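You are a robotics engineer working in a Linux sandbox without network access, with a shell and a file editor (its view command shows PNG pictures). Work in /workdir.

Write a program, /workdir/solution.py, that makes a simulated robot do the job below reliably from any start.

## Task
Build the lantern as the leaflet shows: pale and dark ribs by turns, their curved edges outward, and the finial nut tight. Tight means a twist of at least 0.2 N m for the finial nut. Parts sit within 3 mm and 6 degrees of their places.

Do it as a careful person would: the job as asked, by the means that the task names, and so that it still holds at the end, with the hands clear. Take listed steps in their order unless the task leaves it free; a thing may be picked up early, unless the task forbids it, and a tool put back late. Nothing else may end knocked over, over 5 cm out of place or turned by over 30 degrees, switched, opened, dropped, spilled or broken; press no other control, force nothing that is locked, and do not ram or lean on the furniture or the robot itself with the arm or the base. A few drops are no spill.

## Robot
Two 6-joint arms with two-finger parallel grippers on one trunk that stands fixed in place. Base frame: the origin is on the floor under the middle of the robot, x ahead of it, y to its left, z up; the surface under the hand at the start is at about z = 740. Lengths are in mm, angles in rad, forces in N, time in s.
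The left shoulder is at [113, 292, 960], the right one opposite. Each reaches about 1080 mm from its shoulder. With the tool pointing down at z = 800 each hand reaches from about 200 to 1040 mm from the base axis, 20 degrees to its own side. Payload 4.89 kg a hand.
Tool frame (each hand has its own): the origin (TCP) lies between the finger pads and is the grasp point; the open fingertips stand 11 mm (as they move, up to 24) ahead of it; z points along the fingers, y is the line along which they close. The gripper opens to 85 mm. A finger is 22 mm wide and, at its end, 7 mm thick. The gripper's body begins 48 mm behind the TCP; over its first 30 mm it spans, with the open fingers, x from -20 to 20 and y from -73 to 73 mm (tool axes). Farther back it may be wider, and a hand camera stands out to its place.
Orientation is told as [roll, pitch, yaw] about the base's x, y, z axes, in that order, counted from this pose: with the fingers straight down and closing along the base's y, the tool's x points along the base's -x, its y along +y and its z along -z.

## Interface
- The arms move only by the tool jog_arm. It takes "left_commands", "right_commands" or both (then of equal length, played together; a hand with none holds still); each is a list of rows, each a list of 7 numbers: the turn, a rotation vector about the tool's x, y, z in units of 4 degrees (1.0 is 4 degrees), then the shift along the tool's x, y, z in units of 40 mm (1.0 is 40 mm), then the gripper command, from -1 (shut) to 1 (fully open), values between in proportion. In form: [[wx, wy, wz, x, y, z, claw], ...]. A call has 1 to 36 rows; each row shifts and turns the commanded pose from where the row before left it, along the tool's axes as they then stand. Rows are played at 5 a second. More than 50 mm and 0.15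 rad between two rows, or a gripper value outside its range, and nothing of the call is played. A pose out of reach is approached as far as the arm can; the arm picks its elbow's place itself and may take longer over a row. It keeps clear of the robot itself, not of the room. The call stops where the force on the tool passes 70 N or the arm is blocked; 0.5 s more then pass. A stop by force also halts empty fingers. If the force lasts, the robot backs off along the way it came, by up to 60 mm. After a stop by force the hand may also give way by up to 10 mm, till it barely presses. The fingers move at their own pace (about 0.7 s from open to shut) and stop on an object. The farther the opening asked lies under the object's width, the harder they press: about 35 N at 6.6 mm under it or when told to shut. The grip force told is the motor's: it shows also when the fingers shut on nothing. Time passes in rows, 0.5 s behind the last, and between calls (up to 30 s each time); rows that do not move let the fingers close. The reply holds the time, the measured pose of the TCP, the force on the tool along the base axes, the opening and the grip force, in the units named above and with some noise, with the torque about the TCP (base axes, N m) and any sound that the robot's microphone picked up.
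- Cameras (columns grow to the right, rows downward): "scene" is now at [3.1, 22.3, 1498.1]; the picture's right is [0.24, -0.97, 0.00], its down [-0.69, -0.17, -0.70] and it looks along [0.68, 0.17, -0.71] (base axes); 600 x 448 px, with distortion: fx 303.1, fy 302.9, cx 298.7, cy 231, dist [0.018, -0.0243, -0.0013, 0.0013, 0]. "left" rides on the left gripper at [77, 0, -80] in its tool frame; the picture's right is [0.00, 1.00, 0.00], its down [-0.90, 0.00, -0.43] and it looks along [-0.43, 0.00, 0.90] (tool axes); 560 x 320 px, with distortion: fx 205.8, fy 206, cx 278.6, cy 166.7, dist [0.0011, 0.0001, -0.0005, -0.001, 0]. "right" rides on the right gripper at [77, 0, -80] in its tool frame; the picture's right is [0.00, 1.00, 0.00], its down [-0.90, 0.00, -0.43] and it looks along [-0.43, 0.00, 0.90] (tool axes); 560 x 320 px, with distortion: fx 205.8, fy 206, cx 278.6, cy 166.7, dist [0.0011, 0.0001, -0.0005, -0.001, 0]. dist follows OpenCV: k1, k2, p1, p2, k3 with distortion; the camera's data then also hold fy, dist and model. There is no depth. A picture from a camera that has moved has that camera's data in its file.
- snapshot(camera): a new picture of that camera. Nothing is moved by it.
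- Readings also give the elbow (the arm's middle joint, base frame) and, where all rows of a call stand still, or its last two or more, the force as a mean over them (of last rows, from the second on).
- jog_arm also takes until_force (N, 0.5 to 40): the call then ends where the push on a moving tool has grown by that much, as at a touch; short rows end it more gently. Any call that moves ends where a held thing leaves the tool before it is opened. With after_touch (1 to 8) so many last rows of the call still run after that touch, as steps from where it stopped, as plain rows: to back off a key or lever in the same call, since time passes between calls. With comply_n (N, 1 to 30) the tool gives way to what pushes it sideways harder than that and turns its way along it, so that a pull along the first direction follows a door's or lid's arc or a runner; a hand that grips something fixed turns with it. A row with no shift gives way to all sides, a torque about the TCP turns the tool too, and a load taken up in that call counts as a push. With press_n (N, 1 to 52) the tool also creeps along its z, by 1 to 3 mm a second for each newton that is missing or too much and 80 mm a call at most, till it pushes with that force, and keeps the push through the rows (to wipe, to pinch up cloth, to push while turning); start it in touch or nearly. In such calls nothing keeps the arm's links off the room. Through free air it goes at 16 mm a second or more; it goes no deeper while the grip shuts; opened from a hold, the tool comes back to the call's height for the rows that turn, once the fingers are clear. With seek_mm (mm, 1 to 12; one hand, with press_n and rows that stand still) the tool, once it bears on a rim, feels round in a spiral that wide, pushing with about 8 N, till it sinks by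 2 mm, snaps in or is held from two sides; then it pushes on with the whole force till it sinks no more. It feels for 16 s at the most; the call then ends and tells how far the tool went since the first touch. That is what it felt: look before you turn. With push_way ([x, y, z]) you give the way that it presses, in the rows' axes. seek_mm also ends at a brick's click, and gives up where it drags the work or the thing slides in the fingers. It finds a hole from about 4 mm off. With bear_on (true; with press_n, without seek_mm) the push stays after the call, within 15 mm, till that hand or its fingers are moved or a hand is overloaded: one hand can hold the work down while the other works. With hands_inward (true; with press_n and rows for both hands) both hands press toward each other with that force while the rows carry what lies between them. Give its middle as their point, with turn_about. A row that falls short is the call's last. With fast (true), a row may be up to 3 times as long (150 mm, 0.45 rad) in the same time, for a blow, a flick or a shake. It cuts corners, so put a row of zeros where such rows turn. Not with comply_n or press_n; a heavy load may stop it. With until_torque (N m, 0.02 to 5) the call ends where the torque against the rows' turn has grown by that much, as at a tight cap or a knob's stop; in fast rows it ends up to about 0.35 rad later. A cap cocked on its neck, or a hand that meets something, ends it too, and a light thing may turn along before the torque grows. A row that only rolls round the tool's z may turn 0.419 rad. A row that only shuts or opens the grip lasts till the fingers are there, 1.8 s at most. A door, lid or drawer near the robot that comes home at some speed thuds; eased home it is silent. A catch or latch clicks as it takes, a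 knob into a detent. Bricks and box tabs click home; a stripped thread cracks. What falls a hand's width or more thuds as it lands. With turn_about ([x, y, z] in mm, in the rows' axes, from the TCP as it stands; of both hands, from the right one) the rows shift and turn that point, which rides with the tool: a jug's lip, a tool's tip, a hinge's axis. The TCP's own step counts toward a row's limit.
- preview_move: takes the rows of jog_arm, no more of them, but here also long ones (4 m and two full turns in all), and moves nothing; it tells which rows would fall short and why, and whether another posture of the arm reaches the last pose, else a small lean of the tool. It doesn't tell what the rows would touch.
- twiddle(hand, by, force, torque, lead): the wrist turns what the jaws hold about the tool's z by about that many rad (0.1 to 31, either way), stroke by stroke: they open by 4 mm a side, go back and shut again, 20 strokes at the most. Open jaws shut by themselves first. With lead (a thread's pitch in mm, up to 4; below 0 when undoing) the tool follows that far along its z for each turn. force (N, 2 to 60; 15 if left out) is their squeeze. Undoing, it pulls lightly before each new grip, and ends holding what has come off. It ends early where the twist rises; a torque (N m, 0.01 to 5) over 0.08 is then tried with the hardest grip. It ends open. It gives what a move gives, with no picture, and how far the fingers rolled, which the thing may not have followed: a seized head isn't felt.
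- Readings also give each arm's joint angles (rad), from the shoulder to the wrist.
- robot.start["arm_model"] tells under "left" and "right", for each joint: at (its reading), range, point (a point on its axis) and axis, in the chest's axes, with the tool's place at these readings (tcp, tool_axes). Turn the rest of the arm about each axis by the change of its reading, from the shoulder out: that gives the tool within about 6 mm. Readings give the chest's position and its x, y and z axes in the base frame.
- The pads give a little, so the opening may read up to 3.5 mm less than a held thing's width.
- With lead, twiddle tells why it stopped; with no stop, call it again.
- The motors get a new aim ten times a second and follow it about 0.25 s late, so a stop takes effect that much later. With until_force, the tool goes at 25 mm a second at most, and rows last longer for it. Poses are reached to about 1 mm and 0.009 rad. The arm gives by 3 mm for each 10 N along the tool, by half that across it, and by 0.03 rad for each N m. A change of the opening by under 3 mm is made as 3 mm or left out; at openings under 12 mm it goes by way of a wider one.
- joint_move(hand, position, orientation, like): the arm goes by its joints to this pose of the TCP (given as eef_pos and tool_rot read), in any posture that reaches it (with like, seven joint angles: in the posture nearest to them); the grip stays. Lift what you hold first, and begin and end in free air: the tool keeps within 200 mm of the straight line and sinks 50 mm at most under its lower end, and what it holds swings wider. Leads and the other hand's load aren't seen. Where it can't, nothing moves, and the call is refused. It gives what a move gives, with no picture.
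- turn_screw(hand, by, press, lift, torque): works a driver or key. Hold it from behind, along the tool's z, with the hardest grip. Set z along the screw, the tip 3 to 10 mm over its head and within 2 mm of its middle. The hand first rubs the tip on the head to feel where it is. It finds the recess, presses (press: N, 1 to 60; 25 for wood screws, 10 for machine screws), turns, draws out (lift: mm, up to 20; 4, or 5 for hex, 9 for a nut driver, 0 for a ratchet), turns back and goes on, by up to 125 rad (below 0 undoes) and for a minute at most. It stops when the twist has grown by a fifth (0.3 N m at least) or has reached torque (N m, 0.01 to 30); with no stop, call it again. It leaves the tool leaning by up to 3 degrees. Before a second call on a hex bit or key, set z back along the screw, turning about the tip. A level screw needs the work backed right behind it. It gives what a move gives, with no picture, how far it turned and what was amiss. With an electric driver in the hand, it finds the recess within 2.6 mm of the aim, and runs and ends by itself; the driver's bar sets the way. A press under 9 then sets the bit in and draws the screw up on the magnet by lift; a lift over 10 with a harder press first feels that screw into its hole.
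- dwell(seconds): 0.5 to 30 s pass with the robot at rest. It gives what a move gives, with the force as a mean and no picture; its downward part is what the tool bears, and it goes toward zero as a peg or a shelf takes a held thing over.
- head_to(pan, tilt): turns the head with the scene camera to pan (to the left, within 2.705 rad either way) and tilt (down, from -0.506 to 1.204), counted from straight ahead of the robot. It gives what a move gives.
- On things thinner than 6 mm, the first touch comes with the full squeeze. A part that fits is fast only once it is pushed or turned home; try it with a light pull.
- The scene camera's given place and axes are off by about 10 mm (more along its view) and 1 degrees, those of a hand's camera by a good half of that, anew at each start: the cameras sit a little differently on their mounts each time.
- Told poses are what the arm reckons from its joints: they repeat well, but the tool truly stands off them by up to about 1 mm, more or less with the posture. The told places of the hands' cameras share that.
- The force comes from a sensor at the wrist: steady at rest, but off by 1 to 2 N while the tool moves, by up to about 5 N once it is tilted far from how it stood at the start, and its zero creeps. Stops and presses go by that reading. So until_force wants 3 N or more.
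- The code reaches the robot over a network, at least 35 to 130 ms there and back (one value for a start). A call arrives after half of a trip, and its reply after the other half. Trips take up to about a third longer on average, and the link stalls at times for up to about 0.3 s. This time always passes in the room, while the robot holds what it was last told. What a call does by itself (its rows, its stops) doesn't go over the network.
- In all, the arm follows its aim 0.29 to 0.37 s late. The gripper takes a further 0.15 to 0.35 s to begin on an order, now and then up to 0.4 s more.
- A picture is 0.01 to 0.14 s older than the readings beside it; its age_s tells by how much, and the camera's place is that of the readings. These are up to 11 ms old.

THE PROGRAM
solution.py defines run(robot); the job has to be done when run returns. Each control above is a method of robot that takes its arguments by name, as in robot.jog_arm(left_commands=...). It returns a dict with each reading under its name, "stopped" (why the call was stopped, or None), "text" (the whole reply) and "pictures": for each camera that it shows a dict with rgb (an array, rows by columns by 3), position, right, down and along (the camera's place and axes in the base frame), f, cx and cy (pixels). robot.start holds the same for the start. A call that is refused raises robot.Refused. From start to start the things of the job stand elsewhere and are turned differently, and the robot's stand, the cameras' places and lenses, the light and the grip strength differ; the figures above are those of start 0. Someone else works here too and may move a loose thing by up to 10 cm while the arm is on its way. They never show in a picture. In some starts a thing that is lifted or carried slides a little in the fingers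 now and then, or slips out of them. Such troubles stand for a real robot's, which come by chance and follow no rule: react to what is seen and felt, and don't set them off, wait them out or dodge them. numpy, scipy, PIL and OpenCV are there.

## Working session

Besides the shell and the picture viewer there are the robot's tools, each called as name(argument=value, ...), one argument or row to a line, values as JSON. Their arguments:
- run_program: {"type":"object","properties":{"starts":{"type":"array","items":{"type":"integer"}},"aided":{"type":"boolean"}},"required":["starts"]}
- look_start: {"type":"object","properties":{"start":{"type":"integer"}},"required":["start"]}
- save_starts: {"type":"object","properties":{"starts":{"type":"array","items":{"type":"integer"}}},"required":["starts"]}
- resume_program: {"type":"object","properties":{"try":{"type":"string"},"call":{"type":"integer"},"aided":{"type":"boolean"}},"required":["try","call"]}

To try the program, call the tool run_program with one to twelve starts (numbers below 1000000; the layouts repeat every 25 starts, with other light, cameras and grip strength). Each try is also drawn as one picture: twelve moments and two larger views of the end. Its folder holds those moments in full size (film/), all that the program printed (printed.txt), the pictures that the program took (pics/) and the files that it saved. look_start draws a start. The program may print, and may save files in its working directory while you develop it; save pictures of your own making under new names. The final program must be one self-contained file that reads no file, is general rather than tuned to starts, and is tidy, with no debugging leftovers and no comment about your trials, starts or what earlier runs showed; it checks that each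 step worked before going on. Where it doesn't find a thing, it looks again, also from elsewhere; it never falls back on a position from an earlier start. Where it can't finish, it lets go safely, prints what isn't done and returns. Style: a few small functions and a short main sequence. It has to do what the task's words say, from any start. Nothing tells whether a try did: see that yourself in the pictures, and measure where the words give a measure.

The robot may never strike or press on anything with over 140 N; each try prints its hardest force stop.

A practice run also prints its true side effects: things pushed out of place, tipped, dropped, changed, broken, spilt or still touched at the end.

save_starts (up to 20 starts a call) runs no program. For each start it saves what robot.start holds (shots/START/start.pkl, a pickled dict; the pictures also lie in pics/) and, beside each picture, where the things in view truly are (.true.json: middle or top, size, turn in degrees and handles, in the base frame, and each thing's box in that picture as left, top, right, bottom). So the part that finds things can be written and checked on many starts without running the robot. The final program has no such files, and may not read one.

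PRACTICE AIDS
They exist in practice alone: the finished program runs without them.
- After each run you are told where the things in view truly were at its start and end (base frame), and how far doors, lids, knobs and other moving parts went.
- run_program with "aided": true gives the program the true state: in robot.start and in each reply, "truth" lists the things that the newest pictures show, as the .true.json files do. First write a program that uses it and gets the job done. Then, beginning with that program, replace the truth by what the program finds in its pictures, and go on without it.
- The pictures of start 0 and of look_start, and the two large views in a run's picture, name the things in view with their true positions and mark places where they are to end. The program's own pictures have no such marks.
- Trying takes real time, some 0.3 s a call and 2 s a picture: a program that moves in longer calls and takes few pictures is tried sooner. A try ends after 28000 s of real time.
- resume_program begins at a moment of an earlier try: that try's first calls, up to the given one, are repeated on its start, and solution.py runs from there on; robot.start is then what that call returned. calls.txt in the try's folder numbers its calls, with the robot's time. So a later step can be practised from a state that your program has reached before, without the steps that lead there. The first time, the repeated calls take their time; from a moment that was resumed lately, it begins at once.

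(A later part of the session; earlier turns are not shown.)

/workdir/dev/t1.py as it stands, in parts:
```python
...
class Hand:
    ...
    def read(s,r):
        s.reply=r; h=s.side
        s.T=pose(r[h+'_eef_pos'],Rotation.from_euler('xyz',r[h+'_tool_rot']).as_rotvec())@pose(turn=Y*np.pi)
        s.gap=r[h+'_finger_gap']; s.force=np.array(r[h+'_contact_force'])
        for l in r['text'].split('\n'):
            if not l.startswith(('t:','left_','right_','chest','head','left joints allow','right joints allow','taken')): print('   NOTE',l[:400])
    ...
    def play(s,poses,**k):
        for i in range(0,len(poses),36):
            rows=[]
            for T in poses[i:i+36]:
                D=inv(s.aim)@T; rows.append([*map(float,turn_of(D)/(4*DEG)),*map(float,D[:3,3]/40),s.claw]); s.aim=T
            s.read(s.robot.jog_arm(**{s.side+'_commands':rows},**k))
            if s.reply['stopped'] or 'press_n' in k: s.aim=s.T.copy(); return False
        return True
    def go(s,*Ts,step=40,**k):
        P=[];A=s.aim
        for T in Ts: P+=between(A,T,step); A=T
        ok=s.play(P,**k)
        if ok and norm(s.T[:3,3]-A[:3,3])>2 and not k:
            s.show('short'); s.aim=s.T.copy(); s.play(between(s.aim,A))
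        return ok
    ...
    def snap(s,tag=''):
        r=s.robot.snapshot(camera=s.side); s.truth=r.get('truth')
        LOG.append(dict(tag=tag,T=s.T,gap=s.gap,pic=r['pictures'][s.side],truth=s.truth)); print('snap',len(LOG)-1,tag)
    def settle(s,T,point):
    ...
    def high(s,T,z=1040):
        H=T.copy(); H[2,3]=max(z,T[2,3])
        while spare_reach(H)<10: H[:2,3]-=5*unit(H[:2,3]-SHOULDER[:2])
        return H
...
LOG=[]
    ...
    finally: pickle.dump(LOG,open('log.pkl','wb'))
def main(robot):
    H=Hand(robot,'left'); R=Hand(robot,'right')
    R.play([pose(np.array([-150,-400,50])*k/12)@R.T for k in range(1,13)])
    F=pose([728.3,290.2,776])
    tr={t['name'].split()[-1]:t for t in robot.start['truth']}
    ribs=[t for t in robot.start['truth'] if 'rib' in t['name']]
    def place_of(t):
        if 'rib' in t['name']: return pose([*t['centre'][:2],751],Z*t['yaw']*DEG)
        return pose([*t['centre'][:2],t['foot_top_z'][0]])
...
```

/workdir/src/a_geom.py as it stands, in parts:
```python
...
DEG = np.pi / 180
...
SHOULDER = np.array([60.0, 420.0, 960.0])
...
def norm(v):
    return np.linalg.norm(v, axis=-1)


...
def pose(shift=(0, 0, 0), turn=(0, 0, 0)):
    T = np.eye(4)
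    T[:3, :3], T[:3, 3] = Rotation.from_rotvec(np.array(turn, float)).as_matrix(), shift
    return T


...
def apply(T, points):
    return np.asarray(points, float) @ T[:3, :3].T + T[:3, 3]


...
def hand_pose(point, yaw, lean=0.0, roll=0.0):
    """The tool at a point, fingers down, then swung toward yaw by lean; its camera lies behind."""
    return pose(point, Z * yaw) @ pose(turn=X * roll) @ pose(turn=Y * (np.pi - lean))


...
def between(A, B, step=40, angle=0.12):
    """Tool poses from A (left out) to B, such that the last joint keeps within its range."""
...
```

View /workdir/v/a.png

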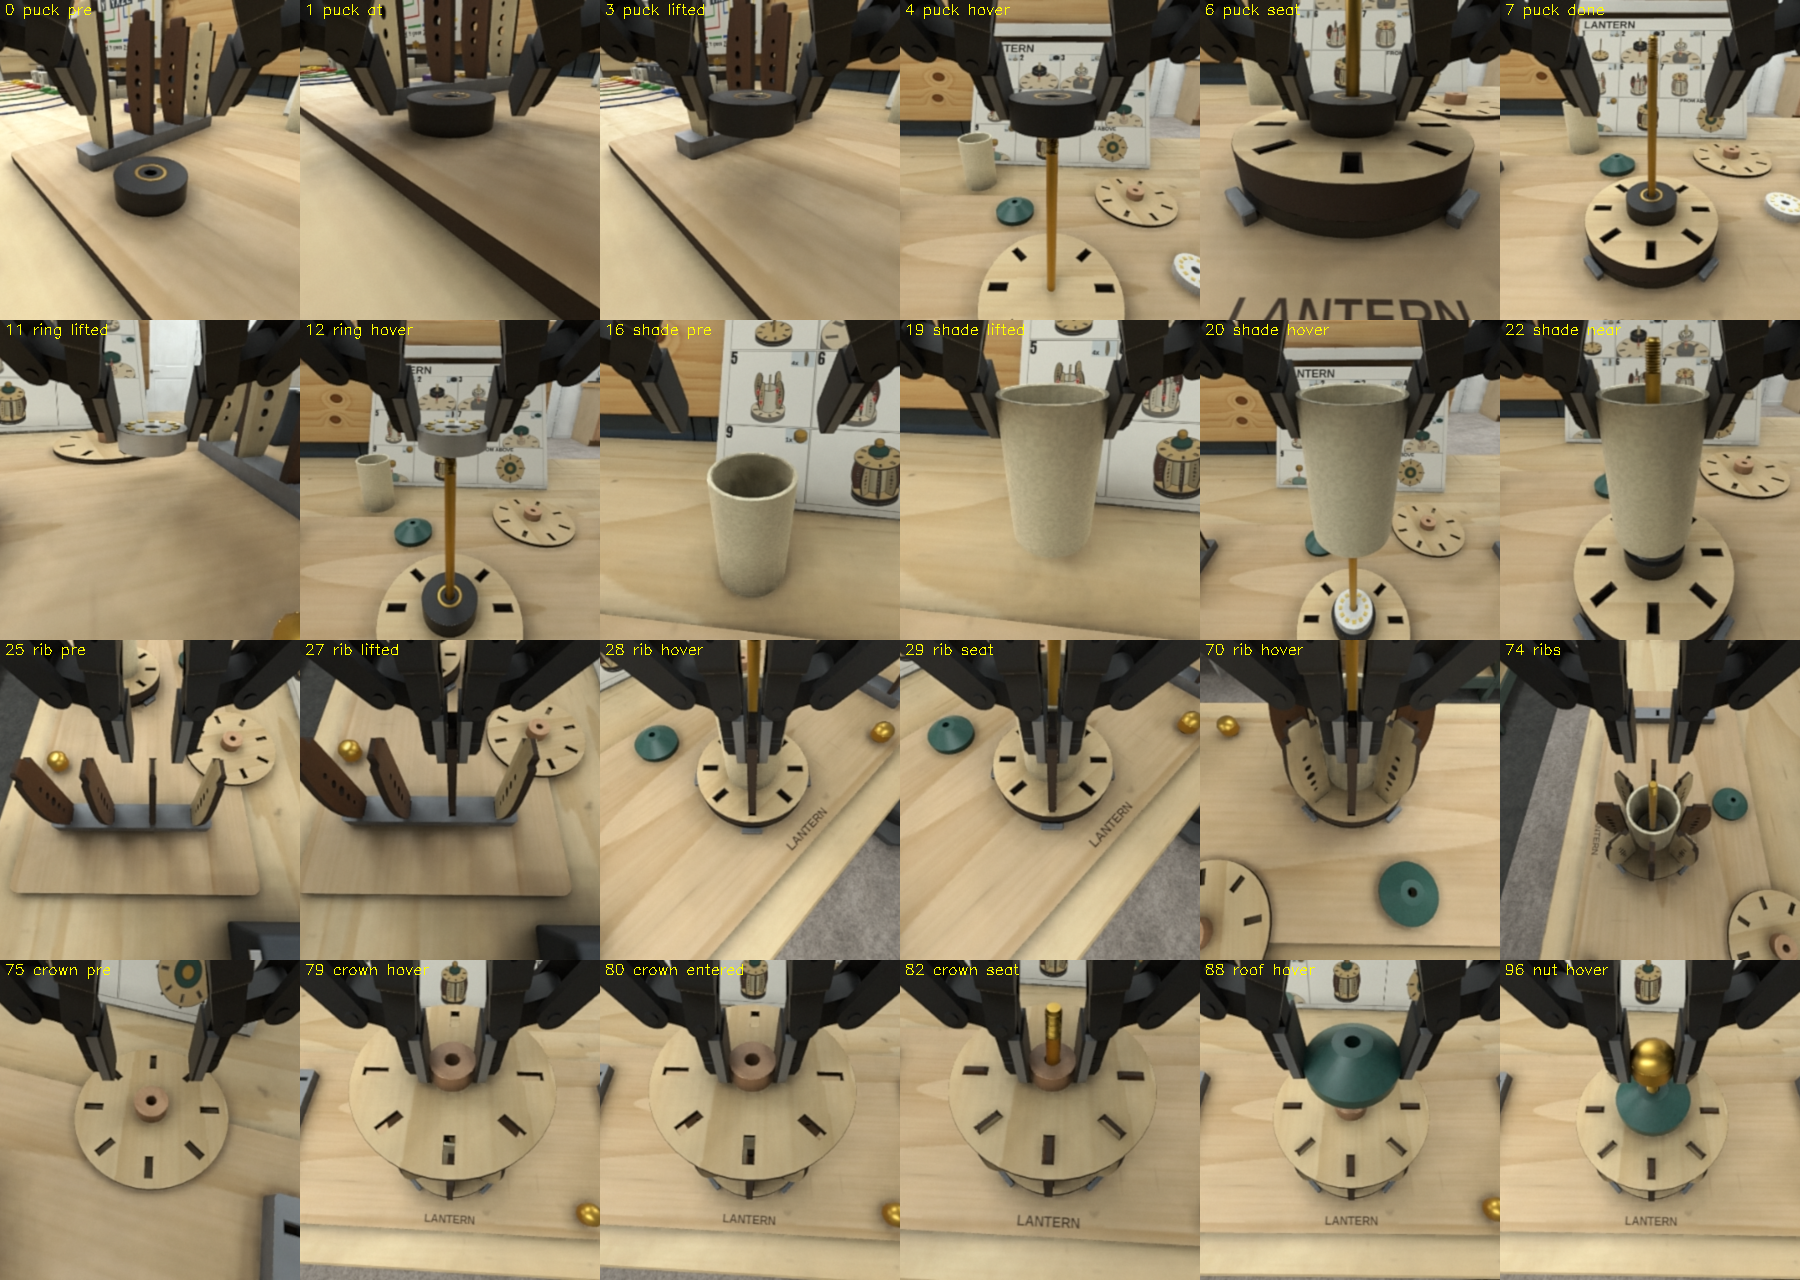

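```bash
cd /workdir; python3 - <<'E'
s=open('dev/t1.py').read()
head=s[:s.index('def main(robot):')]
head=head.replace("def go(s,*Ts,step=40,**k):\n        P=[];A=s.aim\n        for T in Ts: P+=between(A,T,step); A=T\n","def go(s,*Ts,step=48,**k):\n        P=[];A=s.aim\n        for T in Ts: P+=between(A,T,step,.14); A=T\n        P.append(A)\n").replace("; print('snap',len(LOG)-1,tag)","")
open('dev/head.py','w').write(head)
E
cat > dev/c1.py <<'E'
def main(robot):
    H=Hand(robot,'left'); R=Hand(robot,'right')
    R.play([pose(np.array([-150,-400,50])*k/10)@R.T for k in range(1,11)])
    tr={t['name'].split()[-1]:t for t in robot.start['truth']}
    f=tr['feeder']['centre']; F=pose([728.3+f[0]-559,290.2+f[1]+142,776])
    B=F@pose(turn=Z*-135*DEG)
    def at(cam,yaw,lean):
        T=hand_pose(cam,yaw*DEG,lean*DEG)@pose([-77,0,80]); return H.high(T,0)
    def aimed(P,yaw,lean,d,off=10):
        T=hand_pose(P,yaw*DEG,lean*DEG); return at(apply(T,[d*np.sin(off*DEG),0,-d*np.cos(off*DEG)]),yaw,lean)
    H.go(hand_pose([600,280,1100],0)); H.snap('lookout')
    for u,n,lean in((190,-70,8),(0,10,0),(-190,-70,8)):
        H.go(at(apply(B,[u,n,364]),-45,lean)); H.snap('survey')
    for yaw,lean,d,off in((135,0,290,15),(45,-20,290,25),(-45,0,290,20),(-135,0,290,5),(-45,35,270,0)):
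        H.go(aimed(F[:3,3],yaw,lean,d,off)); H.snap('calib')
    T=aimed(F[:3,3],-45,35,185,8); H.go(T); H.snap('calib'); H.go(pose(Z*120)@T)
    for t in H.truth: tr[t['name'].split()[-1]]=t
    for k in ('nut','ring','crown','roof','shade','puck'):
        if k not in tr: continue
        c=np.array(tr[k]['centre']); far=norm(c[:2]-SHOULDER[:2])
        lean=0 if far<850 else 15 if far<930 else 25
        T=aimed(c,-20,lean,255 if k!='shade' else 230,20)
        T=H.high(T,965 if norm(T[:2,3]-F[:2,3])<200 or lean else 905)
        H.go(H.high(H.aim,975),H.high(T,975),T); H.snap(k)
E
cat src/a_geom.py dev/head.py dev/c1.py > solution.py
```

```text
(no output)
```

run_program(
  starts=[100,102,106,108],
  aided=true,
)

```text
start 100: the program ran to its end; ended at 52 s after 34 calls; force stops 0; side effects: none; picture: runs/011_start100/film.png
truly, at the start (base frame, mm): battery puck middle [802.0, 482.0, 758.0], turned 50.0 degrees; lamp ring middle [581.0, 283.0, 756.0], turned -13.0 degrees; tube shade middle [960.0, 216.0, 789.0], turned 27.0 degrees; pale rib middle [879.0, 505.0, 813.0], turned 45.0 degrees; dark rib middle [549.0, 104.0, 813.0], turned -135.0 degrees; pale rib middle [584.0, 68.0, 813.0], turned -135.0 degrees; dark rib middle [915.0, 469.0, 813.0], turned 45.0 degrees; pale rib middle [985.0, 398.0, 813.0], turned 45.0 degrees; dark rib middle [514.0, 139.0, 813.0], turned -135.0 degrees; pale rib middle [620.0, 33.0, 813.0], turned -135.0 degrees; dark rib middle [950.0, 434.0, 813.0], turned 45.0 degrees; slotted crown middle [709.0, 133.0, 760.0], turned -135.0 degrees; lantern roof middle [874.0, 166.0, 758.0], turned 84.0 degrees; finial nut middle [616.0, 227.0, 762.0], turned -40.0 degrees; address label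 middle [525.0, -108.0, 815.0], turned -135.0 degrees; label feeder middle [559.0, -142.0, 777.0], turned -135.0 degrees
truly, at the end (base frame, mm): battery puck middle [802.0, 482.0, 758.0], turned 50.0 degrees; lamp ring middle [581.0, 283.0, 756.0], turned -13.0 degrees; tube shade middle [960.0, 216.0, 789.0], turned 27.0 degrees; pale rib middle [879.0, 505.0, 813.0], turned 45.0 degrees; dark rib middle [549.0, 104.0, 813.0], turned -135.0 degrees; pale rib middle [584.0, 68.0, 813.0], turned -135.0 degrees; dark rib middle [915.0, 469.0, 813.0], turned 45.0 degrees; pale rib middle [985.0, 398.0, 813.0], turned 45.0 degrees; dark rib middle [514.0, 139.0, 813.0], turned -135.0 degrees; pale rib middle [620.0, 33.0, 813.0], turned -135.0 degrees; dark rib middle [950.0, 434.0, 813.0], turned 45.0 degrees; slotted crown middle [709.0, 133.0, 760.0], turned -135.0 degrees; lantern roof middle [874.0, 166.0, 758.0], turned 84.0 degrees; finial nut middle [616.0, 227.0, 762.0], turned -40.0 degrees; lantern foot middle [728.0, 290.0, 840.0], turned -135.0 degrees; lantern kit board middle [753.0, 265.0, 753.0], turned -135.0 degrees

start 102: the program ran to its end; ended at 52 s after 34 calls; force stops 0; side effects: none; picture: runs/011_start102/film.png
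truly, at the start (base frame, mm): battery puck middle [826.0, 383.0, 758.0], turned 94.0 degrees; lamp ring middle [438.0, 103.0, 756.0], turned -138.0 degrees; tube shade middle [1050.0, 264.0, 769.0], turned 47.0 degrees; pale rib middle [879.0, 505.0, 813.0], turned 45.0 degrees; dark rib middle [549.0, 104.0, 813.0], turned -135.0 degrees; pale rib middle [584.0, 68.0, 813.0], turned -135.0 degrees; dark rib middle [915.0, 469.0, 813.0], turned 45.0 degrees; pale rib middle [985.0, 398.0, 813.0], turned 45.0 degrees; dark rib middle [514.0, 139.0, 813.0], turned -135.0 degrees; pale rib middle [620.0, 33.0, 813.0], turned -135.0 degrees; dark rib middle [950.0, 434.0, 813.0], turned 45.0 degrees; slotted crown middle [823.0, 133.0, 760.0], turned -144.0 degrees; lantern roof middle [917.0, 221.0, 759.0], turned -59.0 degrees; finial nut middle [592.0, 288.0, 762.0], turned 39.0 degrees; address label middle [525.0, -108.0, 815.0], turned -135.0 degrees; label feeder middle [559.0, -142.0, 777.0], turned -135.0 degrees
truly, at the end (base frame, mm): battery puck middle [826.0, 383.0, 758.0], turned 94.0 degrees; lamp ring middle [438.0, 103.0, 756.0], turned -138.0 degrees; tube shade middle [1050.0, 264.0, 769.0], turned 47.0 degrees; pale rib middle [879.0, 505.0, 813.0], turned 45.0 degrees; dark rib middle [549.0, 104.0, 813.0], turned -135.0 degrees; pale rib middle [584.0, 68.0, 813.0], turned -135.0 degrees; dark rib middle [915.0, 469.0, 813.0], turned 45.0 degrees; pale rib middle [985.0, 398.0, 813.0], turned 45.0 degrees; dark rib middle [514.0, 139.0, 813.0], turned -135.0 degrees; pale rib middle [620.0, 33.0, 813.0], turned -135.0 degrees; dark rib middle [950.0, 434.0, 813.0], turned 45.0 degrees; slotted crown middle [823.0, 133.0, 760.0], turned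 -144.0 degrees; lantern roof middle [917.0, 221.0, 759.0], turned -59.0 degrees; finial nut middle [592.0, 288.0, 762.0], turned 39.0 degrees; lantern foot middle [728.0, 290.0, 840.0], turned -135.0 degrees; lantern kit board middle [753.0, 265.0, 753.0], turned -135.0 degrees

start 106: the program ran to its end; ended at 50 s after 34 calls; force stops 0; side effects: none; picture: runs/011_start106/film.png
truly, at the start (base frame, mm): battery puck middle [743.0, 476.0, 755.0], turned 113.0 degrees; lamp ring middle [491.0, 24.0, 752.0], turned -144.0 degrees; tube shade middle [1055.0, 269.0, 769.0], turned -134.0 degrees; pale rib middle [879.0, 505.0, 813.0], turned 45.0 degrees; dark rib middle [549.0, 104.0, 813.0], turned -135.0 degrees; pale rib middle [584.0, 68.0, 813.0], turned -135.0 degrees; dark rib middle [915.0, 469.0, 813.0], turned 45.0 degrees; pale rib middle [985.0, 398.0, 813.0], turned 45.0 degrees; dark rib middle [514.0, 139.0, 813.0], turned -135.0 degrees; pale rib middle [620.0, 33.0, 813.0], turned -135.0 degrees; dark rib middle [950.0, 434.0, 813.0], turned 45.0 degrees; slotted crown middle [738.0, 74.0, 760.0], turned 126.0 degrees; lantern roof middle [919.0, 351.0, 761.0], turned -120.0 degrees; finial nut middle [502.0, 206.0, 762.0], turned -90.0 degrees; address label middle [525.0, -108.0, 815.0], turned -135.0 degrees; label feeder middle [559.0, -142.0, 777.0], turned -135.0 degrees
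truly, at the end (base frame, mm): battery puck middle [743.0, 476.0, 755.0], turned 113.0 degrees; lamp ring middle [491.0, 24.0, 752.0], turned -144.0 degrees; tube shade middle [1055.0, 269.0, 769.0], turned -134.0 degrees; pale rib middle [879.0, 505.0, 813.0], turned 45.0 degrees; dark rib middle [549.0, 104.0, 813.0], turned -135.0 degrees; pale rib middle [584.0, 68.0, 813.0], turned -135.0 degrees; dark rib middle [915.0, 469.0, 813.0], turned 45.0 degrees; pale rib middle [985.0, 398.0, 813.0], turned 45.0 degrees; dark rib middle [514.0, 139.0, 813.0], turned -135.0 degrees; pale rib middle [620.0, 33.0, 813.0], turned -135.0 degrees; dark rib middle [950.0, 434.0, 813.0], turned 45.0 degrees; slotted crown middle [738.0, 74.0, 760.0], turned 126.0 degrees; lantern roof middle [919.0, 351.0, 761.0], turned -120.0 degrees; finial nut middle [502.0, 206.0, 762.0], turned -90.0 degrees; lantern foot middle [728.0, 290.0, 840.0], turned -135.0 degrees; lantern kit board middle [753.0, 265.0, 753.0], turned -135.0 degrees

start 108: the program ran to its end; ended at 49 s after 34 calls; force stops 0; side effects: none; picture: runs/011_start108/film.png
truly, at the start (base frame, mm): battery puck middle [883.0, 432.0, 758.0], turned 130.0 degrees; lamp ring middle [723.0, 517.0, 753.0], turned 134.0 degrees; tube shade middle [1093.0, 415.0, 789.0], turned -167.0 degrees; pale rib middle [879.0, 575.0, 813.0], turned 45.0 degrees; dark rib middle [549.0, 174.0, 813.0], turned -135.0 degrees; pale rib middle [584.0, 139.0, 813.0], turned -135.0 degrees; dark rib middle [915.0, 540.0, 813.0], turned 45.0 degrees; pale rib middle [985.0, 469.0, 813.0], turned 45.0 degrees; dark rib middle [514.0, 210.0, 813.0], turned -135.0 degrees; pale rib middle [620.0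, 104.0, 813.0], turned -135.0 degrees; dark rib middle [950.0, 505.0, 813.0], turned 45.0 degrees; slotted crown middle [784.0, 163.0, 759.0], turned -47.0 degrees; lantern roof middle [921.0, 329.0, 761.0], turned 91.0 degrees; finial nut middle [606.0, 293.0, 762.0], turned -101.0 degrees; address label middle [525.0, -37.0, 815.0], turned -135.0 degrees; label feeder middle [559.0, -71.0, 777.0], turned -135.0 degrees
truly, at the end (base frame, mm): battery puck middle [883.0, 432.0, 758.0], turned 130.0 degrees; lamp ring middle [723.0, 517.0, 753.0], turned 134.0 degrees; tube shade middle [1093.0, 415.0, 789.0], turned -167.0 degrees; pale rib middle [879.0, 575.0, 813.0], turned 45.0 degrees; dark rib middle [549.0, 174.0, 813.0], turned -135.0 degrees; pale rib middle [584.0, 139.0, 813.0], turned -135.0 degrees; dark rib middle [915.0, 540.0, 813.0], turned 45.0 degrees; pale rib middle [985.0, 469.0, 813.0], turned 45.0 degrees; dark rib middle [514.0, 210.0, 813.0], turned -135.0 degrees; pale rib middle [620.0, 104.0, 813.0], turned -135.0 degrees; dark rib middle [950.0, 505.0, 813.0], turned 45.0 degrees; slotted crown middle [784.0, 163.0, 759.0], turned -47.0 degrees; lantern roof middle [921.0, 329.0, 761.0], turned 91.0 degrees; finial nut middle [606.0, 293.0, 762.0], turned -101.0 degrees; lantern foot middle [728.0, 361.0, 840.0], turned -135.0 degrees; lantern kit board middle [753.0, 336.0, 753.0], turned -135.0 degrees
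```

```bash
cd /workdir; ls -la --time-style=full-iso runs/*/log.pkl
```

```text
-rw-r--r-- 1 agent agent    60884 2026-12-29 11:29:55.301423568 +0000 runs/007_start1/log.pkl
-rw-r--r-- 1 agent agent        5 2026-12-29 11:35:18.401283871 +0000 runs/008_start15/log.pkl
-rw-r--r-- 1 agent agent 53514355 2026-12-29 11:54:04.261492837 +0000 runs/009_start15/log.pkl
-rw-r--r-- 1 agent agent 54595457 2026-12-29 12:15:21.365553891 +0000 runs/010_start15/log.pkl
-rw-r--r-- 1 agent agent  8648462 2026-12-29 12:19:06.869564671 +0000 runs/011_start100/log.pkl
-rw-r--r-- 1 agent agent  8648439 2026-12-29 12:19:06.957564675 +0000 runs/011_start102/log.pkl
-rw-r--r-- 1 agent agent  8648447 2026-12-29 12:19:06.017564631 +0000 runs/011_start106/log.pkl
-rw-r--r-- 1 agent agent  8648451 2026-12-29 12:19:05.105564587 +0000 runs/011_start108/log.pkl
```

run_program(
  starts=[101,104,105,107,112,113,114,117,118,120,121,123],
  aided=true,
)

```text
start 101: the program ran to its end; ended at 49 s after 34 calls; force stops 0; side effects: none; picture: runs/012_start101/film.png
truly, at the start (base frame, mm): battery puck middle [850.0, 434.0, 758.0], turned 33.0 degrees; lamp ring middle [631.0, 222.0, 756.0], turned 99.0 degrees; tube shade middle [957.0, 310.0, 799.0], turned 108.0 degrees; pale rib middle [879.0, 505.0, 813.0], turned 45.0 degrees; dark rib middle [549.0, 104.0, 813.0], turned -135.0 degrees; pale rib middle [584.0, 68.0, 813.0], turned -135.0 degrees; dark rib middle [915.0, 469.0, 813.0], turned 45.0 degrees; pale rib middle [985.0, 398.0, 813.0], turned 45.0 degrees; dark rib middle [514.0, 139.0, 813.0], turned -135.0 degrees; pale rib middle [620.0, 33.0, 813.0], turned -135.0 degrees; dark rib middle [950.0, 434.0, 813.0], turned 45.0 degrees;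 slotted crown middle [760.0, 76.0, 760.0], turned 116.0 degrees; lantern roof middle [889.0, 221.0, 761.0], turned -95.0 degrees; finial nut middle [483.0, 212.0, 754.0], turned -33.0 degrees; address label middle [525.0, -108.0, 815.0], turned -135.0 degrees; label feeder middle [559.0, -142.0, 777.0], turned -135.0 degrees
truly, at the end (base frame, mm): battery puck middle [850.0, 434.0, 758.0], turned 33.0 degrees; lamp ring middle [631.0, 222.0, 756.0], turned 99.0 degrees; tube shade middle [957.0, 310.0, 799.0], turned 108.0 degrees; pale rib middle [879.0, 505.0, 813.0], turned 45.0 degrees; dark rib middle [549.0, 104.0, 813.0], turned -135.0 degrees; pale rib middle [584.0, 68.0, 813.0], turned -135.0 degrees; dark rib middle [915.0, 469.0, 813.0], turned 45.0 degrees; pale rib middle [985.0, 398.0, 813.0], turned 45.0 degrees; dark rib middle [514.0, 139.0, 813.0], turned -135.0 degrees; pale rib middle [620.0, 33.0, 813.0], turned -135.0 degrees; dark rib middle [950.0, 434.0, 813.0], turned 45.0 degrees; slotted crown middle [760.0, 76.0, 760.0], turned 116.0 degrees; lantern roof middle [889.0, 221.0, 761.0], turned -95.0 degrees; finial nut middle [483.0, 212.0, 754.0], turned -33.0 degrees; lantern foot middle [728.0, 290.0, 840.0], turned -135.0 degrees; lantern kit board middle [753.0, 265.0, 753.0], turned -135.0 degrees

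start 104: the program ran to its end; ended at 51 s after 34 calls; force stops 0; side effects: none; picture: runs/012_start104/film.png
truly, at the start (base frame, mm): battery puck middle [863.0, 423.0, 758.0], turned 130.0 degrees; lamp ring middle [612.0, 338.0, 752.0], turned 178.0 degrees; tube shade middle [931.0, 349.0, 799.0], turned -21.0 degrees; pale rib middle [879.0, 505.0, 813.0], turned 45.0 degrees; dark rib middle [549.0, 104.0, 813.0], turned -135.0 degrees; pale rib middle [584.0, 68.0, 813.0], turned -135.0 degrees; dark rib middle [915.0, 469.0, 813.0], turned 45.0 degrees; pale rib middle [985.0, 398.0, 813.0], turned 45.0 degrees; dark rib middle [514.0, 139.0, 813.0], turned -135.0 degrees; pale rib middle [620.0, 33.0, 813.0], turned -135.0 degrees; dark rib middle [950.0, 434.0, 813.0], turned 45.0 degrees; slotted crown middle [771.0, 42.0, 757.0], turned -56.0 degrees; lantern roof middle [893.0, 178.0, 757.0], turned 57.0 degrees; finial nut middle [525.0, 220.0, 762.0], turned 104.0 degrees; address label middle [525.0, -108.0, 815.0], turned -135.0 degrees; label feeder middle [559.0, -142.0, 777.0], turned -135.0 degrees
truly, at the end (base frame, mm): battery puck middle [863.0, 423.0, 758.0], turned 130.0 degrees; lamp ring middle [612.0, 338.0, 752.0], turned 178.0 degrees; tube shade middle [931.0, 349.0, 799.0], turned -21.0 degrees; pale rib middle [879.0, 505.0, 813.0], turned 45.0 degrees; dark rib middle [549.0, 104.0, 813.0], turned -135.0 degrees; pale rib middle [584.0, 68.0, 813.0], turned -135.0 degrees; dark rib middle [915.0, 469.0, 813.0], turned 45.0 degrees; pale rib middle [985.0, 398.0, 813.0], turned 45.0 degrees; dark rib middle [514.0, 139.0, 813.0], turned -135.0 degrees; pale rib middle [620.0, 33.0,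 813.0], turned -135.0 degrees; dark rib middle [950.0, 434.0, 813.0], turned 45.0 degrees; slotted crown middle [771.0, 42.0, 757.0], turned -56.0 degrees; lantern roof middle [893.0, 178.0, 757.0], turned 57.0 degrees; finial nut middle [525.0, 220.0, 762.0], turned 104.0 degrees; lantern foot middle [728.0, 290.0, 840.0], turned -135.0 degrees; lantern kit board middle [753.0, 265.0, 753.0], turned -135.0 degrees

start 105: the program ran to its end; ended at 49 s after 34 calls; force stops 0; side effects: none; picture: runs/012_start105/film.png
truly, at the start (base frame, mm): battery puck middle [851.0, 414.0, 758.0], turned -25.0 degrees; lamp ring middle [576.0, 309.0, 752.0], turned 19.0 degrees; tube shade middle [853.0, 247.0, 799.0], turned -159.0 degrees; pale rib middle [915.0, 540.0, 813.0], turned 45.0 degrees; dark rib middle [584.0, 139.0, 813.0], turned -135.0 degrees; pale rib middle [620.0, 104.0, 813.0], turned -135.0 degrees; dark rib middle [950.0, 505.0, 813.0], turned 45.0 degrees; pale rib middle [1021.0, 434.0, 813.0], turned 45.0 degrees; dark rib middle [549.0, 174.0, 813.0], turned -135.0 degrees; pale rib middle [655.0, 68.0, 813.0], turned -135.0 degrees; dark rib middle [985.0, 469.0, 813.0], turned 45.0 degrees; slotted crown middle [744.0, 168.0, 760.0], turned -135.0 degrees; lantern roof middle [1068.0, 366.0, 758.0], turned -34.0 degrees; finial nut middle [651.0, 250.0, 762.0], turned 35.0 degrees; address label middle [561.0, -73.0, 815.0], turned -135.0 degrees; label feeder middle [595.0, -107.0, 777.0], turned -135.0 degrees
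truly, at the end (base frame, mm): battery puck middle [851.0, 414.0, 758.0], turned -25.0 degrees; lamp ring middle [576.0, 309.0, 752.0], turned 19.0 degrees; tube shade middle [853.0, 247.0, 799.0], turned -159.0 degrees; pale rib middle [915.0, 540.0, 813.0], turned 45.0 degrees; dark rib middle [584.0, 139.0, 813.0], turned -135.0 degrees; pale rib middle [620.0, 104.0, 813.0], turned -135.0 degrees; dark rib middle [950.0, 505.0, 813.0], turned 45.0 degrees; pale rib middle [1021.0, 434.0, 813.0], turned 45.0 degrees; dark rib middle [549.0, 174.0, 813.0], turned -135.0 degrees; pale rib middle [655.0, 68.0, 813.0], turned -135.0 degrees; dark rib middle [985.0, 469.0, 813.0], turned 45.0 degrees; slotted crown middle [744.0, 168.0, 760.0], turned -135.0 degrees; lantern roof middle [1068.0, 366.0, 758.0], turned -34.0 degrees; finial nut middle [651.0, 250.0, 762.0], turned 35.0 degrees; lantern foot middle [764.0, 325.0, 840.0], turned -135.0 degrees; lantern kit board middle [788.0, 301.0, 753.0], turned -135.0 degrees

start 107: the program ran to its end; ended at 48 s after 34 calls; force stops 0; side effects: none; picture: runs/012_start107/film.png
truly, at the start (base frame, mm): battery puck middle [869.0, 333.0, 758.0], turned -17.0 degrees; lamp ring middle [536.0, 188.0, 753.0], turned -173.0 degrees; tube shade middle [930.0, 265.0, 799.0], turned -135.0 degrees; pale rib middle [915.0, 469.0, 813.0], turned 45.0 degrees; dark rib middle [584.0, 68.0, 813.0], turned -135.0 degrees; pale rib middle [620.0, 33.0, 813.0], turned -135.0 degrees; dark rib middle [950.0, 434.0, 813.0], turned 45.0 degrees; pale rib middle [1021.0, 363.0, 813.0], turned 45.0 degrees; dark rib middle [549.0, 104.0, 813.0], turned -135.0 degrees; pale rib middle [655.0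, -2.0, 813.0], turned -135.0 degrees; dark rib middle [985.0, 398.0, 813.0], turned 45.0 degrees; slotted crown middle [884.0, 109.0, 758.0], turned 31.0 degrees; lantern roof middle [1055.0, 274.0, 757.0], turned -103.0 degrees; finial nut middle [657.0, 165.0, 762.0], turned 105.0 degrees; address label middle [561.0, -144.0, 815.0], turned -135.0 degrees; label feeder middle [595.0, -177.0, 777.0], turned -135.0 degrees
truly, at the end (base frame, mm): battery puck middle [869.0, 333.0, 758.0], turned -17.0 degrees; lamp ring middle [536.0, 188.0, 753.0], turned -173.0 degrees; tube shade middle [930.0, 265.0, 799.0], turned -135.0 degrees; pale rib middle [915.0, 469.0, 813.0], turned 45.0 degrees; dark rib middle [584.0, 68.0, 813.0], turned -135.0 degrees; pale rib middle [620.0, 33.0, 813.0], turned -135.0 degrees; dark rib middle [950.0, 434.0, 813.0], turned 45.0 degrees; pale rib middle [1021.0, 363.0, 813.0], turned 45.0 degrees; dark rib middle [549.0, 104.0, 813.0], turned -135.0 degrees; pale rib middle [655.0, -2.0, 813.0], turned -135.0 degrees; dark rib middle [985.0, 398.0, 813.0], turned 45.0 degrees; slotted crown middle [884.0, 109.0, 758.0], turned 31.0 degrees; lantern roof middle [1055.0, 274.0, 757.0], turned -103.0 degrees; finial nut middle [657.0, 165.0, 762.0], turned 105.0 degrees; lantern foot middle [764.0, 255.0, 840.0], turned -135.0 degrees; lantern kit board middle [788.0, 230.0, 753.0], turned -135.0 degrees

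start 112: the program ran to its end; ended at 52 s after 34 calls; force stops 0; side effects: none; picture: runs/012_start112/film.png
truly, at the start (base frame, mm): battery puck middle [986.0, 494.0, 758.0], turned 92.0 degrees; lamp ring middle [835.0, 343.0, 756.0], turned -43.0 degrees; tube shade middle [797.0, 47.0, 789.0], turned -140.0 degrees; pale rib middle [879.0, 505.0, 813.0], turned 45.0 degrees; dark rib middle [549.0, 104.0, 813.0], turned -135.0 degrees; pale rib middle [584.0, 68.0, 813.0], turned -135.0 degrees; dark rib middle [915.0, 469.0, 813.0], turned 45.0 degrees; pale rib middle [985.0, 398.0, 813.0], turned 45.0 degrees; dark rib middle [514.0, 139.0, 813.0], turned -135.0 degrees; pale rib middle [620.0, 33.0, 813.0], turned -135.0 degrees; dark rib middle [950.0, 434.0, 813.0], turned 45.0 degrees; slotted crown middle [709.0, 133.0, 760.0], turned -135.0 degrees; lantern roof middle [926.0, 310.0, 761.0], turned 28.0 degrees; finial nut middle [598.0, 239.0, 762.0], turned -17.0 degrees; address label middle [525.0, -108.0, 815.0], turned -135.0 degrees; label feeder middle [559.0, -142.0, 777.0], turned -135.0 degrees
truly, at the end (base frame, mm): battery puck middle [986.0, 494.0, 758.0], turned 92.0 degrees; lamp ring middle [835.0, 343.0, 756.0], turned -43.0 degrees; tube shade middle [797.0, 47.0, 789.0], turned -140.0 degrees; pale rib middle [879.0, 505.0, 813.0], turned 45.0 degrees; dark rib middle [549.0, 104.0, 813.0], turned -135.0 degrees; pale rib middle [584.0, 68.0, 813.0], turned -135.0 degrees; dark rib middle [915.0, 469.0, 813.0], turned 45.0 degrees; pale rib middle [985.0, 398.0, 813.0], turned 45.0 degrees; dark rib middle [514.0, 139.0, 813.0], turned -135.0 degrees; pale rib middle [620.0, 33.0,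 813.0], turned -135.0 degrees; dark rib middle [950.0, 434.0, 813.0], turned 45.0 degrees; slotted crown middle [709.0, 133.0, 760.0], turned -135.0 degrees; lantern roof middle [926.0, 310.0, 761.0], turned 28.0 degrees; finial nut middle [598.0, 239.0, 762.0], turned -17.0 degrees; dice pack middle [1103.0, 481.0, 749.0], turned -131.0 degrees; badge tin middle [1160.0, 424.0, 748.0], turned -145.0 degrees

start 113: the program ran to its end; ended at 50 s after 34 calls; force stops 0; side effects: none; picture: runs/012_start113/film.png
truly, at the start (base frame, mm): battery puck middle [663.0, 395.0, 755.0], turned -180.0 degrees; lamp ring middle [468.0, 124.0, 752.0], turned -22.0 degrees; tube shade middle [1041.0, 373.0, 799.0], turned 145.0 degrees; pale rib middle [915.0, 540.0, 813.0], turned 45.0 degrees; dark rib middle [584.0, 139.0, 813.0], turned -135.0 degrees; pale rib middle [620.0, 104.0, 813.0], turned -135.0 degrees; dark rib middle [950.0, 505.0, 813.0], turned 45.0 degrees; pale rib middle [1021.0, 434.0, 813.0], turned 45.0 degrees; dark rib middle [549.0, 174.0, 813.0], turned -135.0 degrees; pale rib middle [655.0, 68.0, 813.0], turned -135.0 degrees; dark rib middle [985.0, 469.0, 813.0], turned 45.0 degrees; slotted crown middle [713.0, -12.0, 757.0], turned 52.0 degrees; lantern roof middle [948.0, 217.0, 751.0], turned 24.0 degrees; finial nut middle [588.0, 292.0, 762.0], turned 48.0 degrees; address label middle [561.0, -73.0, 815.0], turned -135.0 degrees; label feeder middle [595.0, -107.0, 777.0], turned -135.0 degrees
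truly, at the end (base frame, mm): battery puck middle [663.0, 395.0, 755.0], turned -180.0 degrees; lamp ring middle [468.0, 124.0, 752.0], turned -22.0 degrees; tube shade middle [1041.0, 373.0, 799.0], turned 145.0 degrees; pale rib middle [915.0, 540.0, 813.0], turned 45.0 degrees; dark rib middle [584.0, 139.0, 813.0], turned -135.0 degrees; pale rib middle [620.0, 104.0, 813.0], turned -135.0 degrees; dark rib middle [950.0, 505.0, 813.0], turned 45.0 degrees; pale rib middle [1021.0, 434.0, 813.0], turned 45.0 degrees; dark rib middle [549.0, 174.0, 813.0], turned -135.0 degrees; pale rib middle [655.0, 68.0, 813.0], turned -135.0 degrees; dark rib middle [985.0, 469.0, 813.0], turned 45.0 degrees; slotted crown middle [713.0, -12.0, 757.0], turned 52.0 degrees; lantern roof middle [948.0, 217.0, 751.0], turned 24.0 degrees; finial nut middle [588.0, 292.0, 762.0], turned 48.0 degrees; lantern foot middle [764.0, 325.0, 840.0], turned -135.0 degrees; lantern kit board middle [788.0, 301.0, 753.0], turned -135.0 degrees

start 114: the program ran to its end; ended at 49 s after 34 calls; force stops 0; side effects: none; picture: runs/012_start114/film.png
truly, at the start (base frame, mm): battery puck middle [758.0, 619.0, 757.0], turned 61.0 degrees; lamp ring middle [815.0, 471.0, 756.0], turned -153.0 degrees; tube shade middle [927.0, 348.0, 795.0], turned 167.0 degrees; pale rib middle [844.0, 611.0, 813.0], turned 45.0 degrees; dark rib middle [514.0, 210.0, 813.0], turned -135.0 degrees; pale rib middle [549.0, 174.0, 813.0], turned -135.0 degrees; dark rib middle [879.0, 575.0, 813.0], turned 45.0 degrees; pale rib middle [950.0, 505.0, 813.0], turned 45.0 degrees; dark rib middle [478.0, 245.0, 813.0], turned -135.0 degrees; pale rib middle [584.0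, 139.0, 813.0], turned -135.0 degrees; dark rib middle [915.0, 540.0, 813.0], turned 45.0 degrees; slotted crown middle [673.0, 239.0, 760.0], turned -135.0 degrees; lantern roof middle [855.0, 255.0, 751.0], turned -165.0 degrees; finial nut middle [556.0, 320.0, 762.0], turned 104.0 degrees; address label middle [490.0, -2.0, 815.0], turned -135.0 degrees; label feeder middle [524.0, -36.0, 777.0], turned -135.0 degrees
truly, at the end (base frame, mm): battery puck middle [758.0, 619.0, 757.0], turned 61.0 degrees; lamp ring middle [815.0, 471.0, 756.0], turned -153.0 degrees; tube shade middle [927.0, 348.0, 795.0], turned 167.0 degrees; pale rib middle [844.0, 611.0, 813.0], turned 45.0 degrees; dark rib middle [514.0, 210.0, 813.0], turned -135.0 degrees; pale rib middle [549.0, 174.0, 813.0], turned -135.0 degrees; dark rib middle [879.0, 575.0, 813.0], turned 45.0 degrees; pale rib middle [950.0, 505.0, 813.0], turned 45.0 degrees; dark rib middle [478.0, 245.0, 813.0], turned -135.0 degrees; pale rib middle [584.0, 139.0, 813.0], turned -135.0 degrees; dark rib middle [915.0, 540.0, 813.0], turned 45.0 degrees; slotted crown middle [673.0, 239.0, 760.0], turned -135.0 degrees; lantern roof middle [855.0, 255.0, 751.0], turned -165.0 degrees; finial nut middle [556.0, 320.0, 762.0], turned 104.0 degrees; lantern foot middle [693.0, 396.0, 840.0], turned -135.0 degrees; lantern kit board middle [718.0, 371.0, 753.0], turned -135.0 degrees

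start 117: the program ran to its end; ended at 50 s after 34 calls; force stops 0; side effects: none; picture: runs/012_start117/film.png
truly, at the start (base frame, mm): battery puck middle [793.0, 477.0, 758.0], turned 95.0 degrees; lamp ring middle [716.0, 430.0, 755.0], turned 129.0 degrees; tube shade middle [904.0, 322.0, 799.0], turned -123.0 degrees; pale rib middle [879.0, 505.0, 813.0], turned 45.0 degrees; dark rib middle [549.0, 104.0, 813.0], turned -135.0 degrees; pale rib middle [584.0, 68.0, 813.0], turned -135.0 degrees; dark rib middle [915.0, 469.0, 813.0], turned 45.0 degrees; pale rib middle [985.0, 398.0, 813.0], turned 45.0 degrees; dark rib middle [514.0, 139.0, 813.0], turned -135.0 degrees; pale rib middle [620.0, 33.0, 813.0], turned -135.0 degrees; dark rib middle [950.0, 434.0, 813.0], turned 45.0 degrees; slotted crown middle [709.0, 133.0, 760.0], turned -135.0 degrees; lantern roof middle [923.0, 206.0, 757.0], turned 124.0 degrees; finial nut middle [592.0, 231.0, 762.0], turned 100.0 degrees; address label middle [525.0, -108.0, 815.0], turned -135.0 degrees; label feeder middle [559.0, -142.0, 777.0], turned -135.0 degrees
truly, at the end (base frame, mm): battery puck middle [793.0, 477.0, 758.0], turned 95.0 degrees; lamp ring middle [716.0, 430.0, 755.0], turned 129.0 degrees; tube shade middle [904.0, 322.0, 799.0], turned -123.0 degrees; pale rib middle [879.0, 505.0, 813.0], turned 45.0 degrees; dark rib middle [549.0, 104.0, 813.0], turned -135.0 degrees; pale rib middle [584.0, 68.0, 813.0], turned -135.0 degrees; dark rib middle [915.0, 469.0, 813.0], turned 45.0 degrees; pale rib middle [985.0, 398.0, 813.0], turned 45.0 degrees; dark rib middle [514.0, 139.0, 813.0], turned -135.0 degrees; pale rib middle [620.0, 33.0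, 813.0], turned -135.0 degrees; dark rib middle [950.0, 434.0, 813.0], turned 45.0 degrees; slotted crown middle [709.0, 133.0, 760.0], turned -135.0 degrees; lantern roof middle [923.0, 206.0, 757.0], turned 124.0 degrees; finial nut middle [592.0, 231.0, 762.0], turned 100.0 degrees; lantern foot middle [728.0, 290.0, 840.0], turned -135.0 degrees; lantern kit board middle [753.0, 265.0, 753.0], turned -135.0 degrees

start 118: the program ran to its end; ended at 50 s after 34 calls; force stops 0; side effects: none; picture: runs/012_start118/film.png
truly, at the start (base frame, mm): battery puck middle [812.0, 367.0, 758.0], turned 144.0 degrees; lamp ring middle [520.0, -2.0, 752.0], turned -175.0 degrees; tube shade middle [1090.0, 372.0, 795.0], turned -1.0 degrees; pale rib middle [879.0, 505.0, 813.0], turned 45.0 degrees; dark rib middle [549.0, 104.0, 813.0], turned -135.0 degrees; pale rib middle [584.0, 68.0, 813.0], turned -135.0 degrees; dark rib middle [915.0, 469.0, 813.0], turned 45.0 degrees; pale rib middle [985.0, 398.0, 813.0], turned 45.0 degrees; dark rib middle [514.0, 139.0, 813.0], turned -135.0 degrees; pale rib middle [620.0, 33.0, 813.0], turned -135.0 degrees; dark rib middle [950.0, 434.0, 813.0], turned 45.0 degrees; slotted crown middle [762.0, 59.0, 758.0], turned 111.0 degrees; lantern roof middle [882.0, 156.0, 756.0], turned -94.0 degrees; finial nut middle [595.0, 235.0, 762.0], turned 132.0 degrees; address label middle [525.0, -108.0, 815.0], turned -135.0 degrees; label feeder middle [559.0, -142.0, 777.0], turned -135.0 degrees
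truly, at the end (base frame, mm): battery puck middle [812.0, 367.0, 758.0], turned 144.0 degrees; lamp ring middle [520.0, -2.0, 752.0], turned -175.0 degrees; tube shade middle [1090.0, 372.0, 795.0], turned -1.0 degrees; pale rib middle [879.0, 505.0, 813.0], turned 45.0 degrees; dark rib middle [549.0, 104.0, 813.0], turned -135.0 degrees; pale rib middle [584.0, 68.0, 813.0], turned -135.0 degrees; dark rib middle [915.0, 469.0, 813.0], turned 45.0 degrees; pale rib middle [985.0, 398.0, 813.0], turned 45.0 degrees; dark rib middle [514.0, 139.0, 813.0], turned -135.0 degrees; pale rib middle [620.0, 33.0, 813.0], turned -135.0 degrees; dark rib middle [950.0, 434.0, 813.0], turned 45.0 degrees; slotted crown middle [762.0, 59.0, 758.0], turned 111.0 degrees; lantern roof middle [882.0, 156.0, 756.0], turned -94.0 degrees; finial nut middle [595.0, 235.0, 762.0], turned 132.0 degrees; lantern foot middle [728.0, 290.0, 840.0], turned -135.0 degrees; lantern kit board middle [753.0, 265.0, 753.0], turned -135.0 degrees

start 120: the program ran to its end; ended at 49 s after 34 calls; force stops 0; side effects: none; picture: runs/012_start120/film.png
truly, at the start (base frame, mm): battery puck middle [827.0, 525.0, 758.0], turned -98.0 degrees; lamp ring middle [531.0, 253.0, 753.0], turned 5.0 degrees; tube shade middle [922.0, 332.0, 799.0], turned -52.0 degrees; pale rib middle [879.0, 505.0, 813.0], turned 45.0 degrees; dark rib middle [549.0, 104.0, 813.0], turned -135.0 degrees; pale rib middle [584.0, 68.0, 813.0], turned -135.0 degrees; dark rib middle [915.0, 469.0, 813.0], turned 45.0 degrees; pale rib middle [985.0, 398.0, 813.0], turned 45.0 degrees; dark rib middle [514.0, 139.0, 813.0], turned -135.0 degrees; pale rib middle [620.0, 33.0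, 813.0], turned -135.0 degrees; dark rib middle [950.0, 434.0, 813.0], turned 45.0 degrees; slotted crown middle [706.0, -9.0, 758.0], turned 49.0 degrees; lantern roof middle [975.0, 273.0, 758.0], turned 137.0 degrees; finial nut middle [583.0, 165.0, 762.0], turned -135.0 degrees; address label middle [525.0, -108.0, 815.0], turned -135.0 degrees; label feeder middle [559.0, -142.0, 777.0], turned -135.0 degrees
truly, at the end (base frame, mm): battery puck middle [827.0, 525.0, 758.0], turned -98.0 degrees; lamp ring middle [531.0, 253.0, 753.0], turned 5.0 degrees; tube shade middle [922.0, 332.0, 799.0], turned -52.0 degrees; pale rib middle [879.0, 505.0, 813.0], turned 45.0 degrees; dark rib middle [549.0, 104.0, 813.0], turned -135.0 degrees; pale rib middle [584.0, 68.0, 813.0], turned -135.0 degrees; dark rib middle [915.0, 469.0, 813.0], turned 45.0 degrees; pale rib middle [985.0, 398.0, 813.0], turned 45.0 degrees; dark rib middle [514.0, 139.0, 813.0], turned -135.0 degrees; pale rib middle [620.0, 33.0, 813.0], turned -135.0 degrees; dark rib middle [950.0, 434.0, 813.0], turned 45.0 degrees; slotted crown middle [706.0, -9.0, 758.0], turned 49.0 degrees; lantern roof middle [975.0, 273.0, 758.0], turned 137.0 degrees; finial nut middle [583.0, 165.0, 762.0], turned -135.0 degrees; lantern foot middle [728.0, 290.0, 840.0], turned -135.0 degrees; lantern kit board middle [753.0, 265.0, 753.0], turned -135.0 degrees

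start 121: the program ran to its end; ended at 51 s after 34 calls; force stops 0; side effects: none; picture: runs/012_start121/film.png
truly, at the start (base frame, mm): battery puck middle [892.0, 595.0, 758.0], turned -63.0 degrees; lamp ring middle [443.0, 157.0, 755.0], turned 107.0 degrees; tube shade middle [1017.0, 247.0, 789.0], turned -56.0 degrees; pale rib middle [879.0, 505.0, 813.0], turned 45.0 degrees; dark rib middle [549.0, 104.0, 813.0], turned -135.0 degrees; pale rib middle [584.0, 68.0, 813.0], turned -135.0 degrees; dark rib middle [915.0, 469.0, 813.0], turned 45.0 degrees; pale rib middle [985.0, 398.0, 813.0], turned 45.0 degrees; dark rib middle [514.0, 139.0, 813.0], turned -135.0 degrees; pale rib middle [620.0, 33.0, 813.0], turned -135.0 degrees; dark rib middle [950.0, 434.0, 813.0], turned 45.0 degrees; slotted crown middle [709.0, 133.0, 760.0], turned -135.0 degrees; lantern roof middle [819.0, 222.0, 761.0], turned 143.0 degrees; finial nut middle [613.0, 265.0, 762.0], turned 24.0 degrees; address label middle [525.0, -108.0, 815.0], turned -135.0 degrees; label feeder middle [559.0, -142.0, 777.0], turned -135.0 degrees
truly, at the end (base frame, mm): battery puck middle [892.0, 595.0, 758.0], turned -63.0 degrees; lamp ring middle [443.0, 157.0, 755.0], turned 107.0 degrees; tube shade middle [1017.0, 247.0, 789.0], turned -56.0 degrees; pale rib middle [879.0, 505.0, 813.0], turned 45.0 degrees; dark rib middle [549.0, 104.0, 813.0], turned -135.0 degrees; pale rib middle [584.0, 68.0, 813.0], turned -135.0 degrees; dark rib middle [915.0, 469.0, 813.0], turned 45.0 degrees; pale rib middle [985.0, 398.0, 813.0], turned 45.0 degrees; dark rib middle [514.0, 139.0, 813.0], turned -135.0 degrees; pale rib middle [620.0, 33.0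, 813.0], turned -135.0 degrees; dark rib middle [950.0, 434.0, 813.0], turned 45.0 degrees; slotted crown middle [709.0, 133.0, 760.0], turned -135.0 degrees; lantern roof middle [819.0, 222.0, 761.0], turned 143.0 degrees; finial nut middle [613.0, 265.0, 762.0], turned 24.0 degrees; dice pack middle [1103.0, 481.0, 749.0], turned -131.0 degrees; motor lead middle [1141.0, 729.0, 743.0]

start 123: the program ran to its end; ended at 49 s after 34 calls; force stops 0; side effects: none; picture: runs/012_start123/film.png
truly, at the start (base frame, mm): battery puck middle [827.0, 436.0, 758.0], turned -64.0 degrees; lamp ring middle [487.0, 252.0, 756.0], turned 56.0 degrees; tube shade middle [880.0, 293.0, 799.0], turned -12.0 degrees; pale rib middle [879.0, 575.0, 813.0], turned 45.0 degrees; dark rib middle [549.0, 174.0, 813.0], turned -135.0 degrees; pale rib middle [584.0, 139.0, 813.0], turned -135.0 degrees; dark rib middle [915.0, 540.0, 813.0], turned 45.0 degrees; pale rib middle [985.0, 469.0, 813.0], turned 45.0 degrees; dark rib middle [514.0, 210.0, 813.0], turned -135.0 degrees; pale rib middle [620.0, 104.0, 813.0], turned -135.0 degrees; dark rib middle [950.0, 505.0, 813.0], turned 45.0 degrees; slotted crown middle [783.0, 150.0, 758.0], turned 174.0 degrees; lantern roof middle [1034.0, 423.0, 761.0], turned -54.0 degrees; finial nut middle [614.0, 284.0, 762.0], turned -75.0 degrees; address label middle [525.0, -37.0, 815.0], turned -135.0 degrees; label feeder middle [559.0, -71.0, 777.0], turned -135.0 degrees
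truly, at the end (base frame, mm): battery puck middle [827.0, 436.0, 758.0], turned -64.0 degrees; lamp ring middle [487.0, 252.0, 756.0], turned 56.0 degrees; tube shade middle [880.0, 293.0, 799.0], turned -12.0 degrees; pale rib middle [879.0, 575.0, 813.0], turned 45.0 degrees; dark rib middle [549.0, 174.0, 813.0], turned -135.0 degrees; pale rib middle [584.0, 139.0, 813.0], turned -135.0 degrees; dark rib middle [915.0, 540.0, 813.0], turned 45.0 degrees; pale rib middle [985.0, 469.0, 813.0], turned 45.0 degrees; dark rib middle [514.0, 210.0, 813.0], turned -135.0 degrees; pale rib middle [620.0, 104.0, 813.0], turned -135.0 degrees; dark rib middle [950.0, 505.0, 813.0], turned 45.0 degrees; slotted crown middle [783.0, 150.0, 758.0], turned 174.0 degrees; lantern roof middle [1034.0, 423.0, 761.0], turned -54.0 degrees; finial nut middle [614.0, 284.0, 762.0], turned -75.0 degrees; lantern foot middle [728.0, 361.0, 840.0], turned -135.0 degrees; lantern kit board middle [753.0, 336.0, 753.0], turned -135.0 degrees
```

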